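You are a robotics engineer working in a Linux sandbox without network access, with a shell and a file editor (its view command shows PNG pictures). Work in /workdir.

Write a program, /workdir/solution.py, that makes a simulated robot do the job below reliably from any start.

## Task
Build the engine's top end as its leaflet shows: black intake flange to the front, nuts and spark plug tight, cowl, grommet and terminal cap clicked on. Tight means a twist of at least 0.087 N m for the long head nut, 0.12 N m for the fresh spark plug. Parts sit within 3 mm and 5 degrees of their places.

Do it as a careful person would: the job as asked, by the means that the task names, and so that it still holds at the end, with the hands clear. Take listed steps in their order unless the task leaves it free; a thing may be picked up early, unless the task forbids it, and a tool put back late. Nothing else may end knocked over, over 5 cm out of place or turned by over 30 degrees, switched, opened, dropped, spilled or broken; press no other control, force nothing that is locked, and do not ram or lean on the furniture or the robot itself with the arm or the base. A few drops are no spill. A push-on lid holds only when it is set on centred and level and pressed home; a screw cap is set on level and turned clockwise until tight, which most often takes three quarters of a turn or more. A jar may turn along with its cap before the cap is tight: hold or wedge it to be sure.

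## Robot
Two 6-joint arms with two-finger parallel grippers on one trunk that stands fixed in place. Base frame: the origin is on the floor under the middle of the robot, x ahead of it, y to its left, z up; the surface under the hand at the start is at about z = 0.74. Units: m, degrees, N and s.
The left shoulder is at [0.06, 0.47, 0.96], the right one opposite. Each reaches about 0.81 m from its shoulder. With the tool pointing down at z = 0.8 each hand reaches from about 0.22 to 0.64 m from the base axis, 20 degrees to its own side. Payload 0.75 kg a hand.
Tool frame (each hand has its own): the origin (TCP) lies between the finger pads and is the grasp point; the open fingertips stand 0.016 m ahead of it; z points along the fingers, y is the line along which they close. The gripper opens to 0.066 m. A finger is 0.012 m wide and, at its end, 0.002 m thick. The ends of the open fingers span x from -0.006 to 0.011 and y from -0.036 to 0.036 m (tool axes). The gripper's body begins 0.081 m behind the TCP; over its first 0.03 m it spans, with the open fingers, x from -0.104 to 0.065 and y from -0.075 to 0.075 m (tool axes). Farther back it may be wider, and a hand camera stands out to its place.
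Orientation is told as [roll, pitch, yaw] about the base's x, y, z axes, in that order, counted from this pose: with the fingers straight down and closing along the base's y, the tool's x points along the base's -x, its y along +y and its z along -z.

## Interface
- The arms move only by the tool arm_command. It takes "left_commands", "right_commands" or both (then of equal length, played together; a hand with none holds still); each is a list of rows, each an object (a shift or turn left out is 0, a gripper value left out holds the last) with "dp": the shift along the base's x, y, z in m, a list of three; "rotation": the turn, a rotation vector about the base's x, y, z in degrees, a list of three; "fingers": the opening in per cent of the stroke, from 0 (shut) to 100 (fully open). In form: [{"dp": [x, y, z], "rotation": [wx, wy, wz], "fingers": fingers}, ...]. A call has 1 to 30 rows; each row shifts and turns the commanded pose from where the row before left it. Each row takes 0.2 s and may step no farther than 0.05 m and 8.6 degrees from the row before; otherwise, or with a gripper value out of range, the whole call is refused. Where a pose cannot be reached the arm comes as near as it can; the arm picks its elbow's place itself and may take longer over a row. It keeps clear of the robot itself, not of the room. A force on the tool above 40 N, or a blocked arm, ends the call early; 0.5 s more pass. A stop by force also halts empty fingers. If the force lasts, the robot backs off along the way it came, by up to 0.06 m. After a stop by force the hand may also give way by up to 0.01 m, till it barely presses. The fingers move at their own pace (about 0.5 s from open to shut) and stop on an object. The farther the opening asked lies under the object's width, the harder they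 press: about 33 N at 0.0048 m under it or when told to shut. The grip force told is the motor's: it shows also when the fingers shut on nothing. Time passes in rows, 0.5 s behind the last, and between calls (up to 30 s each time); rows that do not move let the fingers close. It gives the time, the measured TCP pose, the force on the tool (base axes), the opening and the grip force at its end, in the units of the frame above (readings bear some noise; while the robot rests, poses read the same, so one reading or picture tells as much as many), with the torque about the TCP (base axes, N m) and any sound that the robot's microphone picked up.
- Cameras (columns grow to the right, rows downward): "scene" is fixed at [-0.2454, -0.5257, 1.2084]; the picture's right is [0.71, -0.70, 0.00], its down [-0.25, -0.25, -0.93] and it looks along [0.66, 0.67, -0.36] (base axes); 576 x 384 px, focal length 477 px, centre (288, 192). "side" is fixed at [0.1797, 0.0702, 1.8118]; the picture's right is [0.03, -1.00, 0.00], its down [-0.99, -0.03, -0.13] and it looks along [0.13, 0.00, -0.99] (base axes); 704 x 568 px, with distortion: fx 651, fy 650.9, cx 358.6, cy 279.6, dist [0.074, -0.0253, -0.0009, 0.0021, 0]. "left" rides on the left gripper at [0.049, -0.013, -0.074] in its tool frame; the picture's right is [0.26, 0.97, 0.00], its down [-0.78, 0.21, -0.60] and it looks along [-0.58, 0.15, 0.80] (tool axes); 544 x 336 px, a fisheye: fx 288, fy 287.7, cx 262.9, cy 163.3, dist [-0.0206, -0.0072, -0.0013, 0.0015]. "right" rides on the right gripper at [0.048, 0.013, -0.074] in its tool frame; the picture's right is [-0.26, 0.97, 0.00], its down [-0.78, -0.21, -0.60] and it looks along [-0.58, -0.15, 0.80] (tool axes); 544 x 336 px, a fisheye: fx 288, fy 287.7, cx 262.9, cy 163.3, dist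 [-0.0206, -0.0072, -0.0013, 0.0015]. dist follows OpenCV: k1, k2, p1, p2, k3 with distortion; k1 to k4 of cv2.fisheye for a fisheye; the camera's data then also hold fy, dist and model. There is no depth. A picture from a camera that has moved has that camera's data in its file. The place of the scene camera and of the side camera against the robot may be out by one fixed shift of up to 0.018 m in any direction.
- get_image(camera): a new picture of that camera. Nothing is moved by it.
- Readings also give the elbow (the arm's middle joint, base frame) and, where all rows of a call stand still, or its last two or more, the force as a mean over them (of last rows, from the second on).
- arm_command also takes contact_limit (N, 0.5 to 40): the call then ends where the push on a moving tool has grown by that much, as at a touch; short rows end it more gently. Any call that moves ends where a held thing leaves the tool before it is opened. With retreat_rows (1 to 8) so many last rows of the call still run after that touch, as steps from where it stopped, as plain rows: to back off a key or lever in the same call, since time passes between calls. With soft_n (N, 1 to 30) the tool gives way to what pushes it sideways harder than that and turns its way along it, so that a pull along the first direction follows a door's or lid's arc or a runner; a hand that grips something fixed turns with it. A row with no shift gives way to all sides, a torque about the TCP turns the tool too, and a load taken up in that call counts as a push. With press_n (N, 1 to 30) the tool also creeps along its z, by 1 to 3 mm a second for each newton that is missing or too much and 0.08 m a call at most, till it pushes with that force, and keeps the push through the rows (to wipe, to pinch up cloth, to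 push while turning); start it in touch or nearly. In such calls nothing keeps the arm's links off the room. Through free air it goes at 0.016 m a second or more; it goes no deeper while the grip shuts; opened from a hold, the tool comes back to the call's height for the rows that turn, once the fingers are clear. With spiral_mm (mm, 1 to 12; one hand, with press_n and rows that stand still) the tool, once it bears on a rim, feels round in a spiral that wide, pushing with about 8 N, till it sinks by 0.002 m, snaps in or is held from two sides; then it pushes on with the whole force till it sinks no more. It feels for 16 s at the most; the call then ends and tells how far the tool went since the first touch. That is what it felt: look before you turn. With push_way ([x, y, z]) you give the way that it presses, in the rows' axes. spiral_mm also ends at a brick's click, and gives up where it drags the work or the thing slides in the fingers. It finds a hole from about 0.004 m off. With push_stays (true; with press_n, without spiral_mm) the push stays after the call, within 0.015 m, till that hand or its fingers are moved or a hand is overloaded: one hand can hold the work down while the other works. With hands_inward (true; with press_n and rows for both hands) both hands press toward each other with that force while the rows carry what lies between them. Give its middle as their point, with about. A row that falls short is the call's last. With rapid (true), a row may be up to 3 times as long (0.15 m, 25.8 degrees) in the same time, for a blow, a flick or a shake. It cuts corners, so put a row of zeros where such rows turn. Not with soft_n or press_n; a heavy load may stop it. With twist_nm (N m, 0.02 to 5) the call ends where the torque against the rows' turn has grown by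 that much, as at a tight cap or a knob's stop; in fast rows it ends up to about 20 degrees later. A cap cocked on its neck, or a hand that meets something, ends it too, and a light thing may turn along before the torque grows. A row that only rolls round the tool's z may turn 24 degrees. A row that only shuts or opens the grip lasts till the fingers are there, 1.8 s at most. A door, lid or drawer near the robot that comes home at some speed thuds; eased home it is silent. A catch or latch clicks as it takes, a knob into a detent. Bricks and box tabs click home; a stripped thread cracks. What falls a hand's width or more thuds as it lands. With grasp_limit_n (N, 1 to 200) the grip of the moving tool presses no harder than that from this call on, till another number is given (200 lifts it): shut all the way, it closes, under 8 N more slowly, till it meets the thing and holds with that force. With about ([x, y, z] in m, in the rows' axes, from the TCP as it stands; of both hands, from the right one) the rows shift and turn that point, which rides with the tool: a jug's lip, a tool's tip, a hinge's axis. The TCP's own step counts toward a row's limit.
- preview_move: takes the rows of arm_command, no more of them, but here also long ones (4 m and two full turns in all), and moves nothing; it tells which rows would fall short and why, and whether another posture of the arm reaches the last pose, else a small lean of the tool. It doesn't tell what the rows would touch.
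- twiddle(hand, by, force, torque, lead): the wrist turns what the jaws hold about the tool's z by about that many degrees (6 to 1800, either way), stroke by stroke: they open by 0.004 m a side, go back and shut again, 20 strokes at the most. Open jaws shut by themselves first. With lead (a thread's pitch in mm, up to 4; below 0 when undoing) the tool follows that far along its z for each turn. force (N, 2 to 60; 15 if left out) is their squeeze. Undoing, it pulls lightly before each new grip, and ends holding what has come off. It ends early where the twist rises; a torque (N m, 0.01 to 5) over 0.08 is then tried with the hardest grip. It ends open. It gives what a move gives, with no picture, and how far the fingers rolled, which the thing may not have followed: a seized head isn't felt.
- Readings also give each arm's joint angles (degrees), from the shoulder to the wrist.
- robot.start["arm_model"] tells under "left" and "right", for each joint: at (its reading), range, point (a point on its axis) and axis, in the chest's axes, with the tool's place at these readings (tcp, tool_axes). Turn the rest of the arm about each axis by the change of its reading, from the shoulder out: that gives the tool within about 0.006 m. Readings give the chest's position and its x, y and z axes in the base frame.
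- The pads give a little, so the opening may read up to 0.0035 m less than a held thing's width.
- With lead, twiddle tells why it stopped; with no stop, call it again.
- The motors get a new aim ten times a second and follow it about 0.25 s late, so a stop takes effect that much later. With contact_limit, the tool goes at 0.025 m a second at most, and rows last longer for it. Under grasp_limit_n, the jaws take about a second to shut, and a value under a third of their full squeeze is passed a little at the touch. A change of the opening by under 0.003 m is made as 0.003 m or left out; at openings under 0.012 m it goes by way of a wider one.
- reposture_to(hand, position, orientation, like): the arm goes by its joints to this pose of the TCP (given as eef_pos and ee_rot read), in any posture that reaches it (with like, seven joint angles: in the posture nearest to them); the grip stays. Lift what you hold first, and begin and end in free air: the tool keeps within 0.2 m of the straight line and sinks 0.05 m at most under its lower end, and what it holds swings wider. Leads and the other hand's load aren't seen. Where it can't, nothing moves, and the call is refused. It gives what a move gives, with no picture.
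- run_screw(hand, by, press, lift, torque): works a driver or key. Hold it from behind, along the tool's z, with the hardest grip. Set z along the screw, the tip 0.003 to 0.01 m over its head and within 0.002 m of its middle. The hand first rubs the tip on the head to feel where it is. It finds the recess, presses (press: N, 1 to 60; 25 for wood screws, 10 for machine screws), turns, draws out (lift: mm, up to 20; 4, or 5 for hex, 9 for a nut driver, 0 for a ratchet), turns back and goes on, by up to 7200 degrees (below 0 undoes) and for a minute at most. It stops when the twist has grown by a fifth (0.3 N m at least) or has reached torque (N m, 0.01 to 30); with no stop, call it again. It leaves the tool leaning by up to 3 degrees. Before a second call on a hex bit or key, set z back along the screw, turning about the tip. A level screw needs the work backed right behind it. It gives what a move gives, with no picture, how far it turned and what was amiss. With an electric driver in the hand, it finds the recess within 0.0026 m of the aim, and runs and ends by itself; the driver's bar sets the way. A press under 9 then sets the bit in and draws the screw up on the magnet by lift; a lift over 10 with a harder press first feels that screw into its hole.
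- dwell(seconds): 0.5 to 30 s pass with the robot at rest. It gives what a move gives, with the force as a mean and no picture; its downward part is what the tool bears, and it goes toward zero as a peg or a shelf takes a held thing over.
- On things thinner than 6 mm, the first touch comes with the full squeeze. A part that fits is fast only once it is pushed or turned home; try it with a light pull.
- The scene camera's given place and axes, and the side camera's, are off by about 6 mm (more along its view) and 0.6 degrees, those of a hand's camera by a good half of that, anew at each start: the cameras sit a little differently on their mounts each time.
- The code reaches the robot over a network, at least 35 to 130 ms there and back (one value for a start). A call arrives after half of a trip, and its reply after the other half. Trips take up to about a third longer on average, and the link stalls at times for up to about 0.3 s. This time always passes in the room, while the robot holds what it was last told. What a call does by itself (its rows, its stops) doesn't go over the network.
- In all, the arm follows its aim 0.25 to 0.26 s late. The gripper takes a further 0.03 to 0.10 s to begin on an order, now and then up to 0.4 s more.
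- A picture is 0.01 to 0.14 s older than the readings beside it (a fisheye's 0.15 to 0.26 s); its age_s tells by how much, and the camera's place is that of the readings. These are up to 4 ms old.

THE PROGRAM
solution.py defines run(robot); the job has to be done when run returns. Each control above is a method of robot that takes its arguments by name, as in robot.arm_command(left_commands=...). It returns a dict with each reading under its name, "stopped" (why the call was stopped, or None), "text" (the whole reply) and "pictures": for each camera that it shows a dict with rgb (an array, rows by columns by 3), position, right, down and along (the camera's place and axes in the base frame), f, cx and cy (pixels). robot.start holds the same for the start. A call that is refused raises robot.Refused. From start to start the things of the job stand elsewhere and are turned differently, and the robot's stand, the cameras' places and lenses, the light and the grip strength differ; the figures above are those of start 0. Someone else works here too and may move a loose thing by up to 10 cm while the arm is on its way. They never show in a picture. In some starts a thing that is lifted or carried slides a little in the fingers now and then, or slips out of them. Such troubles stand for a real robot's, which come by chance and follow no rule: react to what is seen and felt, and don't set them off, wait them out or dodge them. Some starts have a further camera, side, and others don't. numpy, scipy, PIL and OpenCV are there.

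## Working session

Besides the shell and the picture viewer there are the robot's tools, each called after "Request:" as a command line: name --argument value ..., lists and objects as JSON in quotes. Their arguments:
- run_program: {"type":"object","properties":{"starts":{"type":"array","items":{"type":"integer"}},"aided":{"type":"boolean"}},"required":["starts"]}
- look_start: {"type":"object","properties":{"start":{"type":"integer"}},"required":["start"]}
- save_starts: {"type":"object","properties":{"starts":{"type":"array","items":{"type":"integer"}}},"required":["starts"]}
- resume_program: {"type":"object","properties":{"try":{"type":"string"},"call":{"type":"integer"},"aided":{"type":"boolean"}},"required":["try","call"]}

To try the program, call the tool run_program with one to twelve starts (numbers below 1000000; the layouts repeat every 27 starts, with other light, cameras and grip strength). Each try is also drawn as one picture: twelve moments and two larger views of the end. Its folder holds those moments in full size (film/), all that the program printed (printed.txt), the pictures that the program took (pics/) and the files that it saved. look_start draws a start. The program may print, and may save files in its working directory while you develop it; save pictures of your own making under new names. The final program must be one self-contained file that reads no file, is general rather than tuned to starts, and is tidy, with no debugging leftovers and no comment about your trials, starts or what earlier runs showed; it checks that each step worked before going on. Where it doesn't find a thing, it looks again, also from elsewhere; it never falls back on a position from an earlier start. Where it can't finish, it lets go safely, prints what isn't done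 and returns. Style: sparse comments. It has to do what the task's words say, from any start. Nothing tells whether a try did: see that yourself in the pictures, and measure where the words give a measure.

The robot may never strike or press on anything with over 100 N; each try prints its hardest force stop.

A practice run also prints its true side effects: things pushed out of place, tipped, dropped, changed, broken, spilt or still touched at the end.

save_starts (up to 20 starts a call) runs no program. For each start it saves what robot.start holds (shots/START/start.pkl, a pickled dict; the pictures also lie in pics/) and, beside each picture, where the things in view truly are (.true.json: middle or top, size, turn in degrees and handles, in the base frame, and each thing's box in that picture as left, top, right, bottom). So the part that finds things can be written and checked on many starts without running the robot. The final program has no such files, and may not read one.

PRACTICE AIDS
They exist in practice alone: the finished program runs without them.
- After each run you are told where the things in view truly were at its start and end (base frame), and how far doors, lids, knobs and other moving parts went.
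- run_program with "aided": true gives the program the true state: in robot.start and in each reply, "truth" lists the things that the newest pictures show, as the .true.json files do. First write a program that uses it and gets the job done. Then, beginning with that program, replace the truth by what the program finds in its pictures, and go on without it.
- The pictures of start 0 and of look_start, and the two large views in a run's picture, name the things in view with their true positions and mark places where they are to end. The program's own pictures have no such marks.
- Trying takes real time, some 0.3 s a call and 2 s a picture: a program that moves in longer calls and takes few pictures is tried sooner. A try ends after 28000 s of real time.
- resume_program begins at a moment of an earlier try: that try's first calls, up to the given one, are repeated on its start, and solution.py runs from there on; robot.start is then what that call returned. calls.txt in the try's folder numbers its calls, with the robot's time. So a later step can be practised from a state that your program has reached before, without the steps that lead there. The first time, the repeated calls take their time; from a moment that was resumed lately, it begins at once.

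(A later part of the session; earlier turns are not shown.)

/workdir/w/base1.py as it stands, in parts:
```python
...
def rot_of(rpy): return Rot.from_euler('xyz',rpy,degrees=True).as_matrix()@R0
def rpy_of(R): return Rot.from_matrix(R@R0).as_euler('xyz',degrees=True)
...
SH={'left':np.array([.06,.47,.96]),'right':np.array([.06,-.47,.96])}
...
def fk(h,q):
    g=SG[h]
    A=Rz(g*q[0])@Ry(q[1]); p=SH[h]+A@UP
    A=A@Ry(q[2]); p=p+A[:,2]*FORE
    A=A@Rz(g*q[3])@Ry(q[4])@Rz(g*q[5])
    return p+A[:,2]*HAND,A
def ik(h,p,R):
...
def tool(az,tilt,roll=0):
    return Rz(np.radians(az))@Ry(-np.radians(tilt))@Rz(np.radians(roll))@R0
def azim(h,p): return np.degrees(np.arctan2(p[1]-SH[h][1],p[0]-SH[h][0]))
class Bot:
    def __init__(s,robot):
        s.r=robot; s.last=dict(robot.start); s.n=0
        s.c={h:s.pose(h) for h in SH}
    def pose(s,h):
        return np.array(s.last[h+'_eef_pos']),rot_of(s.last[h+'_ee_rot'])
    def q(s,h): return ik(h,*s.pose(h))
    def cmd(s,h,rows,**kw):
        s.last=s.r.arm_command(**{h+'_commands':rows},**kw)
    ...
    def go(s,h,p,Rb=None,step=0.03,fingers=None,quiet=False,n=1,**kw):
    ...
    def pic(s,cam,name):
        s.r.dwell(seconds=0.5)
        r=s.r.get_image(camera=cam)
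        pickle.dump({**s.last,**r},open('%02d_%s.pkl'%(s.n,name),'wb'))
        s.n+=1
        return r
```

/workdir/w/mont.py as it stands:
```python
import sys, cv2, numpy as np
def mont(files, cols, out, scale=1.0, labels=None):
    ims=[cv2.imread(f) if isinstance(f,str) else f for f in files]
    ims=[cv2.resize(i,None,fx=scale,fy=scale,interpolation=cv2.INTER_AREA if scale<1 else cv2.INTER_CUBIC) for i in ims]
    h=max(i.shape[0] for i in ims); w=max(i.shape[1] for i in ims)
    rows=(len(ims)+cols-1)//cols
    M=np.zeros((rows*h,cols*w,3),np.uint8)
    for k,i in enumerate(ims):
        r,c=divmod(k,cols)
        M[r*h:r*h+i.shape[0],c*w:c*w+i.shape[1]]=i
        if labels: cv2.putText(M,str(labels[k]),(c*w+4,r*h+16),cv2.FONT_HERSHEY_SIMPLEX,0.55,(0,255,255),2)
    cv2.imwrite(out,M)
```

Request:
run_program --starts '[0]'

```text
start 0: the program ran to its end; ended at 163 s after 196 calls; force stops 0; side effects: none; picture: runs/005_start0/film.png
truly, at the start (base frame, m): base gasket middle [0.305, 0.3, 0.756], turned -90.0 degrees; cylinder barrel middle [0.309, 0.404, 0.764], turned -166.0 degrees; copper head gasket middle [0.304, 0.21, 0.756], turned -88.0 degrees; cylinder head middle [0.531, 0.213, 0.754], turned 114.0 degrees; head washer middle [0.281, -0.141, 0.747], turned -85.0 degrees; head washer middle [0.285, -0.173, 0.756], turned -90.0 degrees; head washer middle [0.284, -0.205, 0.747], turned -88.0 degrees; head washer middle [0.285, -0.251, 0.751], turned -88.0 degrees; long head nut middle [0.427, -0.07, 0.748], turned -81.0 degrees; long head nut middle [0.264, -0.065, 0.748], turned -127.0 degrees; long head nut middle [0.351, -0.142, 0.748], turned -102.0 degrees; long head nut middle [0.319, -0.155, 0.748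], turned -92.0 degrees; fresh spark plug middle [0.415, -0.12, 0.767], turned -90.0 degrees; red cowl middle [0.45, -0.223, 0.761], turned 48.0 degrees; cowl grommet middle [0.507, -0.106, 0.747], turned -97.0 degrees; terminal cap middle [0.56, -0.138, 0.756], turned -68.0 degrees
truly, at the end (base frame, m): base gasket middle [0.305, 0.3, 0.756], turned -90.0 degrees; cylinder barrel middle [0.309, 0.404, 0.764], turned -166.0 degrees; copper head gasket middle [0.304, 0.21, 0.756], turned -88.0 degrees; cylinder head middle [0.531, 0.213, 0.754], turned 114.0 degrees; head washer middle [0.281, -0.141, 0.747], turned -85.0 degrees; head washer middle [0.285, -0.173, 0.756], turned -90.0 degrees; head washer middle [0.284, -0.205, 0.747], turned -88.0 degrees; head washer middle [0.285, -0.251, 0.751], turned -88.0 degrees; long head nut middle [0.427, -0.07, 0.748], turned -81.0 degrees; long head nut middle [0.264, -0.065, 0.748], turned -127.0 degrees; long head nut middle [0.351, -0.142, 0.748], turned -102.0 degrees; long head nut middle [0.319, -0.155, 0.748], turned -92.0 degrees; fresh spark plug middle [0.415, -0.12, 0.767], turned -90.0 degrees; red cowl middle [0.45, -0.223, 0.761], turned 48.0 degrees; cowl grommet middle [0.507, -0.106, 0.747], turned -97.0 degrees; terminal cap middle [0.56, -0.138, 0.756], turned -68.0 degrees
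69 -0.25:-0.29 0.00:-0.21
others [-0.42 -0.06 -1.78  1.38  0.11 -1.19] [-0.36  0.24  1.81  1.53  0.9  -1.01]
joint 3
0.25:1.52 0.50:1.86 0.75:1.86 1.00:2.13 1.25:2.47 1.50:2.39 1.75:2.66 2.00:3.06 1.75:3.19 1.50:2.68 1.25:2.55 1.00:2.55 0.75:1.94 0.50:1.94 0.25:1.84 0.00:1.30 -0.25:1.31 -0.50:0.71 -0.75:0.72 -1.00:0.25 -1.25:0.25 -1.50:-0.22 -1.75:-0.21 -2.00:-0.89 -1.75:-0.88 -1.50:-0.46 -1.25:-0.22 -1.00:-0.07 -0.75:0.14 -0.50:0.42 -0.25:0.74 0.00:0.81
others [-0.42  0.1  -0.28 -0.89  0.25 -1.26] [-0.34  0.23 -0.02  3.19  0.65 -0.76]
joint 4
0.25:0.37 0.50:0.90 0.75:0.91 1.00:1.00 1.25:1.00 1.50:1.79 1.75:1.78 2.00:2.11 1.75:2.21 1.50:2.25 1.25:1.51 1.00:1.53 0.75:1.53 0.50:1.01 0.25:1.01 0.00:0.38 -0.25:0.21 -0.50:0.24 -0.75:-0.32 -1.00:-0.31 -1.25:-0.31 -1.50:-1.01 -1.75:-1.01 -2.00:-1.57 -1.75:-1.59 -1.50:-1.57 -1.25:-0.81 -1.00:-0.82 -0.75:-0.49 -0.50:-0.38 -0.25:-0.40 0.00:0.38
others [-0.42  0.14 -0.07  0.81 -1.59 -1.24] [-0.32  0.21  0.24  1.23  2.25 -0.75]
joint 5
0.25:-1.03 0.50:-0.81 0.75:-0.76 1.00:-0.67 1.25:-0.67 1.50:0.12 1.75:0.75 2.00:0.76 1.75:0.76 1.50:0.76 1.25:0.20 1.00:0.20 0.75:-0.36 0.50:-0.36 0.25:-0.93 0.00:-0.93 -0.25:-1.21 -0.50:-1.21 -0.75:-1.74 -1.00:-2.33 -1.25:-2.32 -1.50:-2.54 -1.75:-2.55 -2.00:-2.97 -1.75:-2.97 -1.50:-2.63 -1.25:-2.62 -1.00:-2.38 -0.75:-2.38 -0.50:-2.38 -0.25:-1.32 0.00:-1.32
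others [-0.36  0.13 -0.12  1.09  0.15 -2.97] [-0.29  0.23  0.23  1.55  0.59  0.76]
time_s: 162.8
left_eef_pos: [0.3004, 0.3998, 1.0038]
left_ee_rot: [0.0, 0.3, 0.0]
left_force: [2.6, -1.8, 1.9]
left_torque: [0.04, 0.09, 0.0]
left_finger_gap: 0.0661
left_grip_force: 0.2
left_joint angles: [16.2, -19.3, 0.0, 120.7, 0.1, 78.9, 16.2]
left_elbow: [0.0191, 0.4821, 1.2631]
right_eef_pos: [0.4507, -0.0524, 0.9455]
right_ee_rot: [0.1, -24.3, 47.1]
right_force: [0.9, 0.0, 1.8]
right_torque: [-0.04, 0.06, 0.02]
right_finger_gap: 0.0661
right_grip_force: 0.1
right_joint angles: [46.8, 28.9, 0.0, 73.9, 0.3, 52.9, -0.5]
right_elbow: [0.195, -0.3262, 1.1941]
chest position: [-0.0, -0.0, 0.9599]
chest axes: [[1.0, 0.0, 0.0], [0.0, 1.0, 0.0], [0.0, 0.0, 1.0]]
[-0.2883  0.3536  0.0907  0.2632  0.2567 -0.4022]
{'stopped': None, 'text': 'right hand would fall short: row 1 (row 1: the arm is stretched; short by 0.175 m and 0.0 degrees; no clear posture reaches the last pose from here)', 'right hand would fall short': 'row 1 (row 1: the arm is stretched; short by 0.175 m and 0.0 degrees; no clear posture reaches the last pose from here)', 'pictures': {}}
```

```bash
cd /workdir/runs/005_start0; head -14 printed.txt
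```

```text
go left [0.3 0.4 1. ] err [ 0.8 -0.9  4.2] dq [ 0.08  0.22 -1.01  0.09  1.07  0.06] [2.6, -0.6, 0.3] 2.2
go right [ 0.45 -0.05  0.95] err [-2.4 -3.1 -2.5] dq [-0.33 -0.04  0.25  1.05  0.9  -0.72] [-3.3, -2.1, -1.0] 4.2
[47.1211 28.5448 73.7865  0.     52.6687 -0.    ]
joint 0
0.25:-0.25 0.50:0.08 0.75:0.28 1.00:0.52 1.25:0.85 1.50:1.09 1.75:1.39 2.00:1.57 1.75:1.60 1.50:1.37 1.25:1.13 1.00:0.86 0.75:0.62 0.50:0.32 0.25:0.08 0.00:-0.15 -0.25:-0.32 -0.50:-0.65 -0.75:-0.82 -1.00:-1.15 -1.25:-1.36 -1.50:-1.62 -1.75:-1.82 -2.00:-2.14 -1.75:-2.17 -1.50:-1.99 -1.25:-1.75 -1.00:-1.58 -0.75:-1.22 -0.50:-0.99 -0.25:-0.68 0.00:-0.48
others [-2.17 -0.01 -0.01  0.98  0.07 -1.24] [ 1.6   0.11  0.25  1.37  0.67 -0.74]
joint 1
0.25:0.13 0.50:0.35 0.75:0.63 1.00:0.77 1.25:0.85 1.50:1.20 1.75:1.51 2.00:1.80 1.75:1.80 1.50:1.80 1.25:1.80 1.00:1.79 0.75:1.78 0.50:1.78 0.25:1.83 0.00:1.70 -0.25:1.37 -0.50:1.06 -0.75:1.01 -1.00:0.43 -1.25:0.42 -1.50:0.00 -1.75:-0.28 -2.00:-0.32 -1.75:-0.32 -1.50:-0.29 -1.25:-0.24 -1.00:-0.26 -0.75:-0.27 -0.50:-0.30 -0.25:-0.24 0.00:-0.07
others [-0.5  -0.32 -0.1   1.12  0.08 -1.26] [-0.35  1.83  0.2   1.53  0.67 -0.92]
joint 2
0.25:0.27 0.50:0.24 0.75:0.67 1.00:0.73 1.25:1.24 1.50:1.42 1.75:1.74 2.00:1.81 1.75:1.81 1.50:1.77 1.25:1.75 1.00:1.19 0.75:1.01 0.50:0.32 0.25:0.16 0.00:-0.04 -0.25:-0.25 -0.50:-0.28 -0.75:-0.22 -1.00:-0.89 -1.25:-1.32 -1.50:-1.61 -1.75:-1.63 -2.00:-1.70 -1.75:-1.67 -1.50:-1.67 -1.25:-1.78 -1.00:-1.32 -0.75:-1.21 -0.50:-0.69 -0.25:-0.29 0.00:-0.21
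others [-0.42 -0.06 -1.78  1.38  0.11 -1.19] [-0.36  0.24  1.81  1.53  0.9  -1.01]
joint 3
0.25:1.52 0.50:1.86 0.75:1.86 1.00:2.13 1.25:2.47 1.50:2.39 1.75:2.66 2.00:3.06 1.75:3.19 1.50:2.68 1.25:2.55 1.00:2.55 0.75:1.94 0.50:1.94 0.25:1.84 0.00:1.30 -0.25:1.31 -0.50:0.71 -0.75:0.72 -1.00:0.25 -1.25:0.25 -1.50:-0.22 -1.75:-0.21 -2.00:-0.89 -1.75:-0.88 -1.50:-0.46 -1.25:-0.22 -1.00:-0.07 -0.75:0.14 -0.50:0.42 -0.25:0.74 0.00:0.81
```

```bash
cd /workdir && cat w/base1.py > solution.py; cat >> solution.py <<'EOF'
def sync(b,h,p,R):
    b.last=b.r.reposture_to(hand=h,position=list(p),orientation=list(rpy_of(R))); b.c[h]=(np.array(p,float),R)
def view(b,h,t,back,up,tilt,daz=0,roll=0,name='v'):
    az=azim(h,t)+daz; a=np.radians(az)
    p=np.array(t,float)+[-back*np.cos(a),-back*np.sin(a),up]
    if b.go(h,p,tool(az,tilt,roll)): b.pic(h,name)
def run(robot):
    b=Bot(robot)
    sync(b,'left',[0.3,0.4,1.0],tool(0,0)); sync(b,'right',[0.3,-0.3,1.0],tool(30,0))
    E=[0.45,0.03,0.88]
    for h,s in (('right',1),('left',-1)):
        view(b,h,E,0.03,0.08,10,name='eng')
        view(b,h,E,0.0,0.05,15,name='eng')
        view(b,h,E,0.02,0.04,30,name='eng')
        view(b,h,E,0.05,0.04,15,name='eng')
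        view(b,h,E,0.08,0.01,25,name='eng')
        view(b,h,E,0.08,0.0,45,name='eng')
        view(b,h,E,0.10,-0.03,45,name='eng')
        view(b,h,E,0.10,-0.0,45,-40*s,name='eng')
        view(b,h,E,0.06,0.03,20,-40*s,name='eng')
        view(b,h,E,0.06,0.03,30,30*s,name='eng')
        view(b,h,E,0.10,0.0,45,30*s,name='eng')
        view(b,h,E,0.10,0.1,20,name='eng')
        b.go(h,[0.56,-0.06*s+0.03,0.97],tool(25*s,50)); b.pic(h,'leaf')
        b.go(h,[0.60,-0.06*s+0.03,0.90],tool(25*s,45)); b.pic(h,'leaf')
        b.go(h,[0.56,-0.06*s+0.03,0.97],tool(25*s,50))
        b.go(h,[0.3,-0.35*s,1.0],tool(20*s,0))
    for h,n,t in (('left','barrel',[0.309,0.404,0.788]),('left','gask',[0.305,0.3,0.756]),('left','cop',[0.304,0.21,0.756]),('left','head',[0.531,0.213,0.768])):
        view(b,h,t,0.0,0.10,0,name=n)
        view(b,h,t,0.0,0.04,0,name=n)
        view(b,h,t,0.0,0.04,5,roll=70,name=n)
        view(b,h,t,0.0,0.04,5,roll=-70,name=n)
        if n=='barrel':
            view(b,h,t,0.0,0.04,5,roll=140,name=n)
            view(b,h,t,0.0,0.04,5,roll=-140,name=n)
        view(b,h,t,0.04,0.04,30,name=n)
        view(b,h,t,0.0,0.12,0,name=n)
    b.go('left',[0.3,0.4,1.0],tool(0,0))
    for h,n,t in (('right','cowl',[0.45,-0.223,0.783]),('right','grom',[0.507,-0.106,0.755]),('right','cap',[0.56,-0.138,0.773]),('right','plug',[0.415,-0.12,0.791]),('right','nut',[0.351,-0.142,0.756]),('right','wash',[0.285,-0.173,0.757]),('right','wash',[0.285,-0.24,0.757])):
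        view(b,h,t,0.0,0.10,10,name=n)
        view(b,h,t,0.0,0.03,5,name=n)
        view(b,h,t,0.0,0.03,10,roll=70,name=n)
        view(b,h,t,0.0,0.03,10,roll=-70,name=n)
        view(b,h,t,0.01,0.045,30,name=n)
        view(b,h,t,0.0,0.12,10,name=n)
    b.go('right',[0.3,-0.3,1.0],tool(0,0))
    b.pic('scene','sc'); b.pic('side','sd')
EOF
```

```text
(no output)
```

Request:
run_program --starts '[0]' --aided true

```text
start 0: the program ran to its end; ended at 307 s after 294 calls; force stops 2, the hardest at 72 N; side effects: none; picture: runs/006_start0/film.png
truly, at the start (base frame, m): base gasket middle [0.305, 0.3, 0.756], turned -90.0 degrees; cylinder barrel middle [0.309, 0.404, 0.764], turned -166.0 degrees; copper head gasket middle [0.304, 0.21, 0.756], turned -88.0 degrees; cylinder head middle [0.531, 0.213, 0.754], turned 114.0 degrees; head washer middle [0.281, -0.141, 0.747], turned -85.0 degrees; head washer middle [0.285, -0.173, 0.756], turned -90.0 degrees; head washer middle [0.284, -0.205, 0.747], turned -88.0 degrees; head washer middle [0.285, -0.251, 0.751], turned -88.0 degrees; long head nut middle [0.427, -0.07, 0.748], turned -81.0 degrees; long head nut middle [0.264, -0.065, 0.748], turned -127.0 degrees; long head nut middle [0.351, -0.142, 0.748], turned -102.0 degrees; long head nut middle [0.319, -0.155, 0.748], turned -92.0 degrees; fresh spark plug middle [0.415, -0.12, 0.767], turned -90.0 degrees; red cowl middle [0.45, -0.223, 0.761], turned 48.0 degrees; cowl grommet middle [0.507, -0.106, 0.747], turned -97.0 degrees; terminal cap middle [0.56, -0.138, 0.756], turned -68.0 degrees
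truly, at the end (base frame, m): base gasket middle [0.255, 0.27, 0.744], turned 106.0 degrees; cylinder barrel middle [0.251, 0.412, 0.764], turned -165.0 degrees; copper head gasket middle [0.287, 0.175, 0.75], turned -160.0 degrees; cylinder head middle [0.528, 0.223, 0.754], turned 89.0 degrees; head washer middle [0.281, -0.141, 0.747], turned -85.0 degrees; head washer middle [0.285, -0.173, 0.756], turned -90.0 degrees; head washer middle [0.284, -0.205, 0.747], turned -88.0 degrees; head washer middle [0.285, -0.251, 0.751], turned -88.0 degrees; long head nut middle [0.427, -0.07, 0.748], turned -81.0 degrees; long head nut middle [0.264, -0.065, 0.748], turned -127.0 degrees; long head nut middle [0.351, -0.142, 0.748], turned -102.0 degrees; long head nut middle [0.319, -0.155, 0.748], turned -92.0 degrees; fresh spark plug middle [0.415, -0.12, 0.767], turned -90.0 degrees; red cowl middle [0.466, -0.231, 0.761], turned 54.0 degrees; cowl grommet middle [0.507, -0.106, 0.747], turned -97.0 degrees; terminal cap middle [0.56, -0.138, 0.756], turned -68.0 degrees
[ -7.02  -3.69  11.74  -4.01 -15.76  90.86] [-1.3, 0.1, -1.5] 241.9
go right [ 0.351 -0.142  0.856] err [ 43.  -57.2 -17.4] dq [ -8.15  -2.28   9.54  -5.22 -14.7   91.32] [2.8, 2.2, -1.8] 244.3
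go right [ 0.351 -0.142  0.786] err [ 40.5 -59.  -10. ] dq [ -7.82  -3.18  10.37  -7.37 -15.36  93.56] [-2.2, -2.3, 0.6] 246.7
go right [ 0.351 -0.142  0.786] err [ 39.4 -56.4 -11.4] dq [-13.99  -0.98   7.35  25.97  -9.28  57.96] [-1.8, -1.0, 1.3] 250.4
go right [ 0.351 -0.142  0.786] err [ 40.9 -57.4 -10.5] dq [ -4.78   1.02   1.43 -16.88   0.46 103.88] [-1.8, -2.3, 0.4] 255.8
go right [ 0.3444 -0.1495  0.801 ] err [ 44.6366 -53.0196 -21.    ] dq [ -4.93   3.72  -1.45 -58.21   6.55 175.54] [2.2, 2.7, -1.9] 259.1
go right [ 0.351 -0.142  0.876] err [ 44.7 -54.2 -21.6] dq [ -4.14   3.27   0.08 -14.53   1.09 127.6 ] [-1.3, -0.7, -0.3] 261.7
go right [ 0.285 -0.173  0.857] err [ 47.1 -52.7 -18.5] dq [ -5.1    3.24   0.25 -16.39   1.24 129.7 ] [2.8, 2.6, -2.0] 264.2
go right [ 0.285 -0.173  0.787] err [ 44.5 -55.3 -13.1] dq [ -4.79   2.24   0.77 -19.44   1.47 133.26] [-2.3, -0.5, 2.0] 266.6
go right [ 0.285 -0.173  0.787] err [ 45.5 -52.4 -18.2] dq [ -8.66   0.3    8.89 -23.48 -17.64 135.98] [1.5, 1.5, -2.2] 270.2
go right [ 0.285 -0.173  0.787] err [ 46.1 -53.4 -13. ] dq [ -9.12   5.52  -7.35  -5.02  13.58 105.43] [-1.3, -2.1, 1.1] 275.4
go right [ 0.279 -0.181  0.802] err [ 48.9386 -52.2291 -20.4   ] dq [ -5.16   4.7   -5.45 -52.6   16.28 176.16] [1.9, 1.9, -1.9] 278.9
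go right [ 0.285 -0.173  0.877] err [ 47.1 -54.3 -23.8] dq [ -4.32   6.77  -3.83 -15.92   8.17 134.24] [0.5, 0.7, -2.5] 281.4
go right [ 0.285 -0.24   0.857] err [ 49.1 -50.1 -19.7] dq [ -4.67   8.8   -6.75 -17.7    9.21 136.54] [2.0, 2.4, -1.5] 283.8
go right [ 0.285 -0.24   0.787] err [ 46.2 -53.  -15. ] dq [ -4.49   7.15  -6.82 -20.48  11.01 140.44] [-1.7, -2.3, 0.5] 286.2
go right [ 0.285 -0.24   0.787] err [ 48.5 -50.3 -18.9] dq [ -5.45   3.49   5.64 -70.64 -10.07 191.81] [3.6, 1.2, -1.7] 290.1
go right [ 0.285 -0.24   0.787] err [ 48.7 -52.4 -15.2] dq [-14.37   9.74 -13.76   4.12  20.88 105.35] [-0.2, -1.2, 1.1] 295.5
go right [ 0.278  -0.2471  0.802 ] err [ 50.7929 -51.9517 -18.    ] dq [ -6.75   5.73  -8.64 -54.2   19.65 175.59] [1.7, 1.4, -1.5] 299.4
go right [ 0.285 -0.24   0.877] err [ 48.4 -54.6 -22.4] dq [ -5.34   9.71  -6.99 -15.98  10.15 132.87] [-0.5, 0.2, -1.3] 301.9
go right [ 0.3 -0.3  1. ] err [ 51.3 -50.2 -22.7] dq [ -8.92  16.07 -12.01  -6.37  13.26 118.44] [0.1, -0.9, -1.7] 305.0
```

```bash
cd /workdir/runs/006_start0; head -90 printed.txt | cut -c1-150 | awk 'NR<=42 || /STOP|UNREACH/'; grep -n -B1 -A1 STOP printed.txt | cut -c1-170; ls *.pkl | tr '\n' ' '
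```

```text
UNREACHABLE right [0.4315 0.0063 0.96  ]
UNREACHABLE right [0.45 0.03 0.93]
go right [0.4377 0.0142 0.92  ] err [ -3.0994  -5.33   -11.2   ] dq [-0.05  0.23  1.27 -0.12  0.1   0.6 ] [-1.9, -4.0, 0.0] 6.0
go right [ 0.4192 -0.0094  0.92  ] err [ -1.2484  -2.9749 -10.2   ] dq [-0.09  0.35  1.2   0.01 -0.64 -0.04] [-3.2, -4.2, -1.3] 8.3
go right [ 0.4008 -0.0331  0.89  ] err [ -1.0975  -2.3198 -19.6   ] dq [-0.02  2.34 -0.71 -0.17  0.97  0.15] [3.7, 3.8, -2.2] 10.5
go right [ 0.4008 -0.0331  0.88  ] err [ -1.8975  -3.0198 -18.8   ] dq [-0.03  1.91 -0.2  -0.06  0.69  0.07] [2.9, 3.4, -1.7] 13.1
go right [ 0.3885 -0.0489  0.85  ] err [ 0.2032 -1.9498 -7.8   ] dq [ -0.13   0.87  -0.24  42.21   0.45 -42.05] [1.5, 1.5, 0.4] 15.3
go right [0.3522 0.0091 0.88  ] err [ 36.3981 -59.9307 -37.9   ] dq [-19.17  -7.81  23.18  60.62 -47.66 -99.25] [0.1, 1.4, 0.9] 17.3
go right [0.3913 0.0175 0.91  ] err [ 32.3789 -60.7784 -39.2   ] dq [-17.02  -9.48  27.51  40.88 -26.42 -70.25] [-2.7, -3.0, 1.0] 20.2
go right [ 0.4417 -0.0294  0.91  ] err [ 33.5029 -58.3773 -40.    ] dq [-11.51  24.03 -35.35   9.36  42.7  -36.15] [-6.5, -3.6, 0.8] 23.9
go right [ 0.4362 -0.069   0.88  ] err [ 32.3382 -61.8621 -51.1   ] dq [-11.67  21.54 -29.96 -14.59  42.   -22.04] [6.5, 2.9, -2.0] 26.2
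go right [ 0.3885 -0.0489  0.98  ] err [ 34.1032 -59.6498 -52.1   ] dq [-18.27  10.24  -3.97  30.6   15.51 -59.06] [1.1, 0.8, -2.2] 29.0
go right [ 0.56 -0.03  0.97] err [ 31.3 -60.3 -43.3] dq [ -17.98    3.56    0.73   72.05    6.37 -103.7 ] [-3.9, -2.0, 0.4] 32.0
go right [ 0.6  -0.03  0.9 ] err [ 32.  -59.4 -42. ] dq [-16.49   6.8   -5.46  59.71  10.52 -88.84] [-6.1, -2.8, 1.0] 34.5
go right [ 0.56 -0.03  0.97] err [ 35.6 -60.2 -56.7] dq [ -18.06    5.49   -0.53   71.55    6.25 -102.73] [6.1, 3.5, 0.1] 36.9
go right [ 0.3  -0.35  1.  ] err [ 37.  -57.4 -37.3] dq [-29.05  15.67  -4.26  22.01   7.51 -63.42] [2.8, -0.2, -0.6] 40.3
go left [0.4301 0.0525 0.96  ] err [-2.7008  4.3496 -9.    ] dq [-0.16 -0.03  1.64  0.19 -0.31  0.05] [-4.2, 3.2, -1.1] 43.5
go left [0.45 0.03 0.93] err [-2.8  3.7 -9.7] dq [-0.09  0.28  1.14  0.17 -0.01 -0.29] [-0.8, 1.8, 0.6] 46.0
go left [0.4367 0.045  0.92  ] err [ -0.7338   2.9331 -20.5   ] dq [-0.2   2.19 -0.41  0.27  0.92 -0.34] [3.2, -3.6, -0.6] 48.2
go left [0.4168 0.0674 0.92  ] err [-2.3346  4.2827 -8.3   ] dq [-0.11  0.03  1.45 -0.01 -0.69  0.04] [-2.7, 3.9, 0.4] 50.5
go left [0.3969 0.0899 0.89  ] err [ -1.1354   2.3322 -16.1   ] dq [-0.11  2.08 -0.64  0.15  1.06 -0.09] [2.2, -2.3, -1.3] 52.7
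go left [0.3969 0.0899 0.88  ] err [ -2.0354   2.2322 -15.8   ] dq [ 0.04  1.76 -0.15 -2.66  0.49  2.87] [2.0, -3.2, -2.3] 55.1
go left [0.3837 0.1048 0.85  ] err [-0.2692  1.0653 -2.3   ] dq [ 0.01  0.2  -0.04  1.87  0.34 -1.89] [0.5, -0.3, 0.4] 57.4
go left [0.3511 0.0447 0.88  ] err [ 31.1151  61.2099 -33.2   ] dq [ -20.61   -7.57   22.14   68.99  -51.49 -110.27] [0.7, -0.3, 1.9] 59.5
go left [0.3907 0.0388 0.91  ] err [-10.3509  68.2859 -65.8   ] dq [ -9.34 -12.13  45.92  21.74 -64.26 -59.09] [-2.4, 0.8, 1.2] 61.5
go left [0.438  0.0888 0.91  ] err [-57.6839  18.3155 -65.8   ] dq [ 10.3   -5.69  31.98 -22.5  -48.35  52.76] [-2.1, 1.9, 1.0] 63.6
go left [0.43  0.128 0.88 ] err [-51.6732  14.3259 -58.8   ] dq [ 10.58   2.05  25.12 -84.33 -69.41 117.61] [0.2, -0.6, 1.2] 65.9
go left [0.3837 0.1048 0.98  ] err [ -30.0692   34.3653 -129.5   ] dq [  4.75   0.54  40.18  54.71 -69.56 -37.72] [-0.9, -0.2, -1.9] 68.7
go left [0.56 0.09 0.97] err [ -30.8   29.9 -123.7] dq [  4.5   12.29  25.05  68.72 -71.44 -48.58] [-1.8, 1.3, 1.5] 71.8
STOP stopped in row 3 (left hand): the force on the tool passed its limit at 72 N (the readings are from after the stop); the commanded pose is now th
go left [0.6  0.09 0.9 ] err [-49.9  23.2 -72.8] dq [  6.07   4.87  29.8   56.86 -71.26 -33.88] [-13.5, 13.3, 6.4] 74.2
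go left [0.56 0.09 0.97] err [-45.1  26.2 -83.2] dq [  6.48   7.01  28.44  70.02 -74.31 -46.41] [4.4, -2.1, -3.2] 76.7
go left [0.3  0.35 1.  ] err [-45.6  19.6 -61.9] dq [ 17.23 -24.75  35.43 -26.72 -33.73  50.7 ] [1.7, -2.2, 0.7] 79.9
go left [0.309 0.404 0.888] err [-45.4  19.7 -60. ] dq [   8.58   -8.66   35.1  -104.16  -42.22  128.47] [0.9, -0.4, 0.1] 81.7
go left [0.309 0.404 0.828] err [-45.7  20.2 -23.3] dq [  8.    -7.09  31.52  36.64 -57.61 -11.92] [1.4, 0.5, 0.8] 84.0
go left [0.309 0.404 0.828] err [-50.5  23.3 -24.9] dq [ 24.65  -0.44  23.61 -91.68  -5.79  87.97] [-1.2, 2.2, 1.0] 86.7
go left [0.309 0.404 0.828] err [-46.9  20.  -25.2] dq [ 20.01  -1.23  26.22  66.92 -58.68  52.71] [1.5, -2.1, -1.6] 89.1
go left [0.309 0.404 0.828] err [-46.9  20.  -25.2] dq [  20.01   -1.23   26.22   66.92  -58.68 -157.29] [1.5, -1.7, -1.9] 91.1
go left [0.309 0.404 0.828] err [-50.9  23.1 -25.4] dq [ 25.14  -0.08  23.66 -92.03  -5.42 299.12] [-1.6, 2.0, 0.4] 93.6
go left [0.2703 0.4142 0.828 ] err [-12.2352  12.8515 -25.4   ] dq [ 25.14  14.55  -1.21 -92.03  29.82 159.12] [-1.0, 2.4, 1.1] 95.6
go left [0.309 0.404 0.908] err [-12.6  12.1 -27. ] dq [ 12.54   5.26   3.39 -20.92   0.44  65.01] [-2.6, 0.9, -0.4] 98.3
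go left [0.305 0.3   0.856] err [-12.2  15.1 -26.4] dq [ 11.48   5.9    1.91 -23.33   2.48  68.82] [-1.3, 1.3, 1.6] 100.9
STOP stopped in row 3 (right hand): the force on the tool passed its limit at 40 N (the readings are from after the stop); the commanded pose is now t
29-go left [0.56 0.09 0.97] err [ -30.8   29.9 -123.7] dq [  4.5   12.29  25.05  68.72 -71.44 -48.58] [-1.8, 1.3, 1.5] 71.8
30:STOP stopped in row 3 (left hand): the force on the tool passed its limit at 72 N (the readings are from after the stop); the commanded pose is now the measured one
31-go left [0.6  0.09 0.9 ] err [-49.9  23.2 -72.8] dq [  6.07   4.87  29.8   56.86 -71.26 -33.88] [-13.5, 13.3, 6.4] 74.2
--
79-go right [ 0.415 -0.12   0.891] err [ 41.4 -55.6 -51.2] dq [ -8.04   0.26  12.03   0.19 -19.64  79.37] [3.6, 3.1, -0.9] 223.6
80:STOP stopped in row 3 (right hand): the force on the tool passed its limit at 40 N (the readings are from after the stop); the commanded pose is now the measured one
81-go right [ 0.415 -0.12   0.821] err [ 42.4 -56.1 -13.2] dq [ -8.09  -4.16  12.27  -0.07 -18.46  79.58] [2.9, 0.5, 4.0] 226.2
00_eng.pkl 01_eng.pkl 02_eng.pkl 03_eng.pkl 04_eng.pkl 05_eng.pkl 06_eng.pkl 07_eng.pkl 08_eng.pkl 09_eng.pkl 10_leaf.pkl 11_leaf.pkl 12_eng.pkl 13_eng.pkl 14_eng.pkl 15_eng.pkl 16_eng.pkl 17_eng.pkl 18_eng.pkl 19_eng.pkl 20_eng.pkl 21_eng.pkl 22_eng.pkl 23_eng.pkl 24_leaf.pkl 25_leaf.pkl 26_barrel.pkl 27_barrel.pkl 28_barrel.pkl 29_barrel.pkl 30_barrel.pkl 31_barrel.pkl 32_barrel.pkl 33_barrel.pkl 34_gask.pkl 35_gask.pkl 36_gask.pkl 37_gask.pkl 38_gask.pkl 39_gask.pkl 40_cop.pkl 41_cop.pkl 42_cop.pkl 43_cop.pkl 44_cop.pkl 45_cop.pkl 46_head.pkl 47_head.pkl 48_head.pkl 49_head.pkl 50_head.pkl 51_head.pkl 52_cowl.pkl 53_cowl.pkl 54_cowl.pkl 55_cowl.pkl 56_cowl.pkl 57_cowl.pkl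 58_grom.pkl 59_grom.pkl 60_grom.pkl 61_grom.pkl 62_grom.pkl 63_grom.pkl 64_cap.pkl 65_cap.pkl 66_cap.pkl 67_cap.pkl 68_cap.pkl 69_cap.pkl 70_plug.pkl 71_plug.pkl 72_plug.pkl 73_plug.pkl 74_plug.pkl 75_plug.pkl 76_nut.pkl 77_nut.pkl 78_nut.pkl 79_nut.pkl 80_nut.pkl 81_nut.pkl 82_wash.pkl 83_wash.pkl 84_wash.pkl 85_wash.pkl 86_wash.pkl 87_wash.pkl 88_wash.pkl 89_wash.pkl 90_wash.pkl 91_wash.pkl 92_wash.pkl 93_wash.pkl 94_sc.pkl 95_sd.pkl 
```

```bash
cd /workdir && cat >> w/mont.py <<'EOF'
import pickle,glob
def ld(f):
    r=pickle.load(open(f,'rb')); c=list(r['pictures'])[0]
    return r,c,r['pictures'][c]
def im(f,rot=True):
    r,c,p=ld(f); a=np.ascontiguousarray(p['rgb'][:,:,::-1])
    return np.ascontiguousarray(a[::-1,::-1]) if rot and c in('left','right') else a
def show(run,idx,cols=3,scale=1.0,out='w/m.png',rot=True):
    fs=[sorted(glob.glob('runs/%03d_*/%02d_*.pkl'%(run,i))+glob.glob('runs/%03d_*/%03d_*.pkl'%(run,i)))[0] for i in idx]
    mont([im(f,rot) for f in fs],cols,out,scale,[f.split('/')[-1][:-4] for f in fs])
EOF
python3 -c "
import sys; sys.path.insert(0,'w')
from mont import *
show(6,[0,1,2,3,4,12,13,14,15,16,17,18],3,1.15)
"
```

```text
(no output)
```

View /workdir/w/m.png

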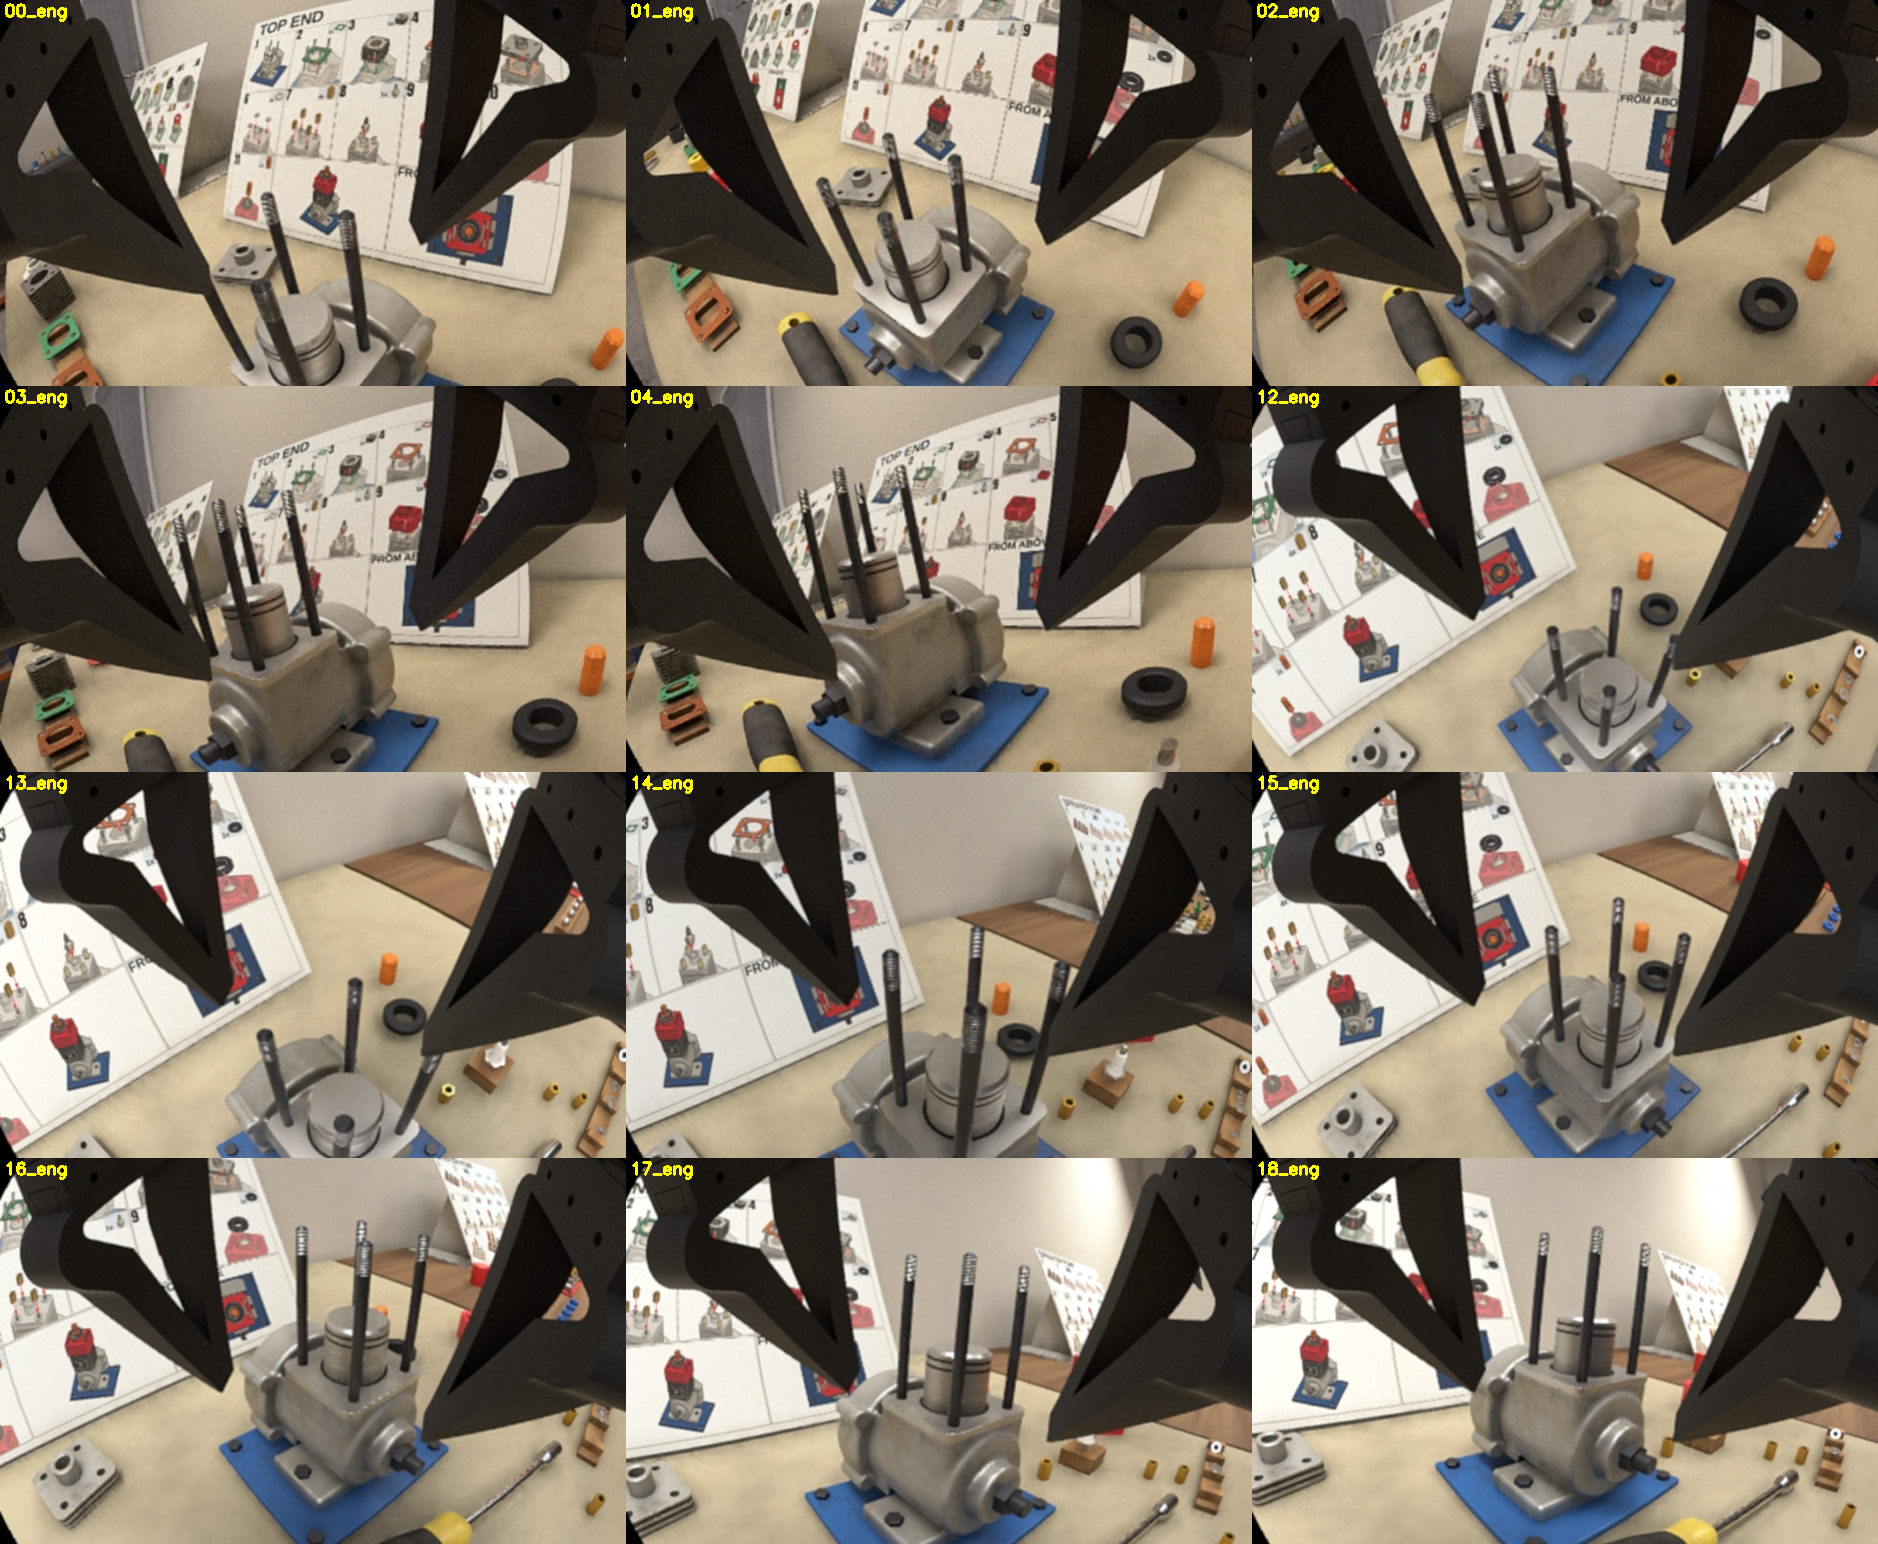

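```bash
cd /workdir && python3 - <<'EOF'
s=open('w/base1.py').read()
s=s[:s.index('class Bot')]
s+='''
LO=np.radians([-170,-100,28,-170,10,-170]); HI=np.radians([170,66,170,170,122,170])
def okq(q): return q is not None and np.all(q>=LO) and np.all(q<=HI)
class Bot:
    def __init__(s,robot):
        s.r=robot; s.last=dict(robot.start); s.n=0
        s.qc={h:s.q(h) for h in SH}
    def pose(s,h):
        return np.array(s.last[h+'_eef_pos']),rot_of(s.last[h+'_ee_rot'])
    def q(s,h): return ik(h,*s.pose(h))
    def sync(s,h,p,R):
        q=ik(h,p,R)
        s.last=s.r.reposture_to(hand=h,position=list(p),orientation=list(rpy_of(R)),like=list(np.insert(np.degrees(q),2,0))); s.qc[h]=q
    def play(s,h,qs,fingers=None,**kw):
        rows=[];p0,Ra=fk(h,s.qc[h])
        for q in qs:
            p,R=fk(h,q)
            rows.append(dict(dp=list(p-p0),rotation=list(Rot.from_matrix(R@Ra.T).as_rotvec(degrees=True)))); p0,Ra=p,R
        if fingers is not None: rows[0]['fingers']=fingers
        while rows:
            s.last=s.r.arm_command(**{h+'_commands':rows[:30]},**kw); rows=rows[30:]
            odd=[k for k in s.last if k not in s.r.start and 'allow a turn' not in k and k!='truth']
            if odd: print('NOTE',{k:s.last[k] for k in odd})
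            if s.last['stopped'] or 'short' in s.last['text']:
                print('STOP',s.last['stopped']); s.qc[h]=s.q(h); return False
        s.qc[h]=np.array(qs[-1]); return True
    def goq(s,h,q,n=1,**kw):
        q0=s.qc[h]
        while True:
            qs=[q0+(q-q0)*i/n for i in range(n+1)]; P=[fk(h,x) for x in qs]
            if all(np.linalg.norm(a[0]-b[0])<.035 and np.trace(a[1].T@b[1])>1+2*np.cos(np.radians(8)) for a,b in zip(P,P[1:])) and np.abs(q-q0).max()/n<np.radians(9): break
            n+=1
        return s.play(h,qs[1:],**kw)
    def line(s,h,p,Rb=None,step=0.02,**kw):
        p0,Ra=fk(h,s.qc[h]); Rb=Ra if Rb is None else Rb
        w=Rot.from_matrix(Rb@Ra.T).as_rotvec(); d=np.array(p)-p0
        n=int(max(1,np.ceil(np.linalg.norm(d)/step),np.ceil(np.degrees(np.linalg.norm(w))/6)))
        qs=[ik(h,p0+d*i/n,Rot.from_rotvec(w*i/n).as_matrix()@Ra) for i in range(1,n+1)]
        if any(q is None for q in qs): print('LINE UNREACHABLE'); return False
        return s.play(h,qs,**kw)
    def go(s,h,p,R,corr=1,**kw):
        q=ik(h,p,R)
        if not okq(q):
            print('UNREACHABLE',h,p,None if q is None else np.degrees(q).round()); return False
        if not s.goq(h,q+np.radians([0,-1.1,-.4,0,0,0]),**kw): return False
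        for i in range(corr): s.goq(h,s.qc[h]+q-s.q(h))
        return True
    def pic(s,cam,name):
        s.r.dwell(seconds=0.5)
        r=s.r.get_image(camera=cam)
        pickle.dump({**s.last,**r,'qc':dict(s.qc)},open('%02d_%s.pkl'%(s.n,name),'wb'))
        s.n+=1
        return r
def view(b,h,t,back,up,tilt,daz=0,roll=0,name='v'):
    az=azim(h,t)+daz; a=np.radians(az)
    p=np.array(t,float)+[-back*np.cos(a),-back*np.sin(a),up]
    if b.go(h,p,tool(az,tilt,roll)) and name: b.pic(h,name)
'''
open('w/base2.py','w').write(s)
EOF
cat w/base2.py > solution.py; cat >> solution.py <<'EOF'
def run(robot):
    b=Bot(robot)
    b.sync('left',[0.3,0.4,1.0],tool(0,0)); b.sync('right',[0.3,-0.3,1.0],tool(30,0))
    h='left'
    for n,t in (('barrel',[0.309,0.404,0.788]),('gask',[0.305,0.3,0.756]),('cop',[0.304,0.21,0.756]),('head',[0.531,0.213,0.768])):
        view(b,h,t,0.0,0.11,0,name=n)
        view(b,h,t,0.0,0.05,0,name=n)
        view(b,h,t,-0.02,0.05,-10,name=n)
        view(b,h,t,0.0,0.05,0,roll=90,name=n)
        view(b,h,t,0.0,0.05,0,roll=160,name=n)
        view(b,h,t,0.0,0.05,0,roll=-90,name=n)
        view(b,h,t,0.03,0.05,20,name=n)
        view(b,h,t,0.04,0.035,35,name=n)
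        view(b,h,t,0.0,0.12,0,name=None)
    b.go('left',[0.3,0.4,1.0],tool(0,0))
    h='right'
    for n,t in (('cowl',[0.45,-0.223,0.783]),('grom',[0.507,-0.106,0.755]),('cap',[0.56,-0.138,0.773]),('plug',[0.415,-0.12,0.791]),('nut',[0.351,-0.142,0.756]),('wash',[0.285,-0.173,0.757]),('wash',[0.285,-0.24,0.757])):
        view(b,h,t,0.0,0.12,10,name=n)
        view(b,h,t,0.0,0.035,8,name=n)
        view(b,h,t,0.0,0.035,8,roll=70,name=n)
        view(b,h,t,0.0,0.035,8,roll=-70,name=n)
        view(b,h,t,0.01,0.045,30,name=n)
        view(b,h,t,0.0,0.12,10,name=None)
    E=[0.45,0.03,0.88]
    view(b,h,E,0.1,0.08,20,name='eng')
    view(b,h,E,0.0,0.06,35,roll=90,name='eng')
    view(b,h,E,0.0,0.06,35,roll=160,name='eng')
    view(b,h,E,0.03,0.06,35,roll=160,name='eng')
    view(b,h,E,0.0,0.06,35,roll=90,name=None)
    view(b,h,E,0.0,0.06,35,roll=-90,name='eng')
    view(b,h,E,0.0,0.06,35,roll=-160,name='eng')
    view(b,h,E,0.0,0.06,35,roll=-90,name=None)
    view(b,h,E,0.0,0.06,35,name='eng')
    b.go(h,[0.56,-0.04,0.94],tool(30,45)); b.pic(h,'leaf')
    b.go(h,[0.58,-0.04,0.86],tool(30,35)); b.pic(h,'leaf')
    b.go(h,[0.54,-0.04,0.96],tool(30,45))
    view(b,h,E,0.06,0.03,30,name='eng')
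    q0=b.qc[h].copy(); qm=b.q(h)
    for j,amp in ((0,.6),(1,2.0),(2,1.2)):
        print('joint',j)
        seq=list(np.arange(0,amp,amp/20))+list(np.arange(amp,-amp*.7,-amp/20))
        l=[]
        for a in seq:
            q=q0.copy(); q[j]+=np.radians(a); b.goq(h,q)
            l.append(np.degrees(b.q(h)-qm))
        l=np.array(l)
        print(' '.join('%.2f:%.2f'%(a,x) for a,x in zip(seq,l[:,j]))); print('others',l.min(0).round(2),l.max(0).round(2))
        b.goq(h,q0)
    b.go('right',[0.3,-0.3,1.0],tool(0,0))
    b.pic('scene','sc'); b.pic('side','sd')
EOF
```

```text
(no output)
```

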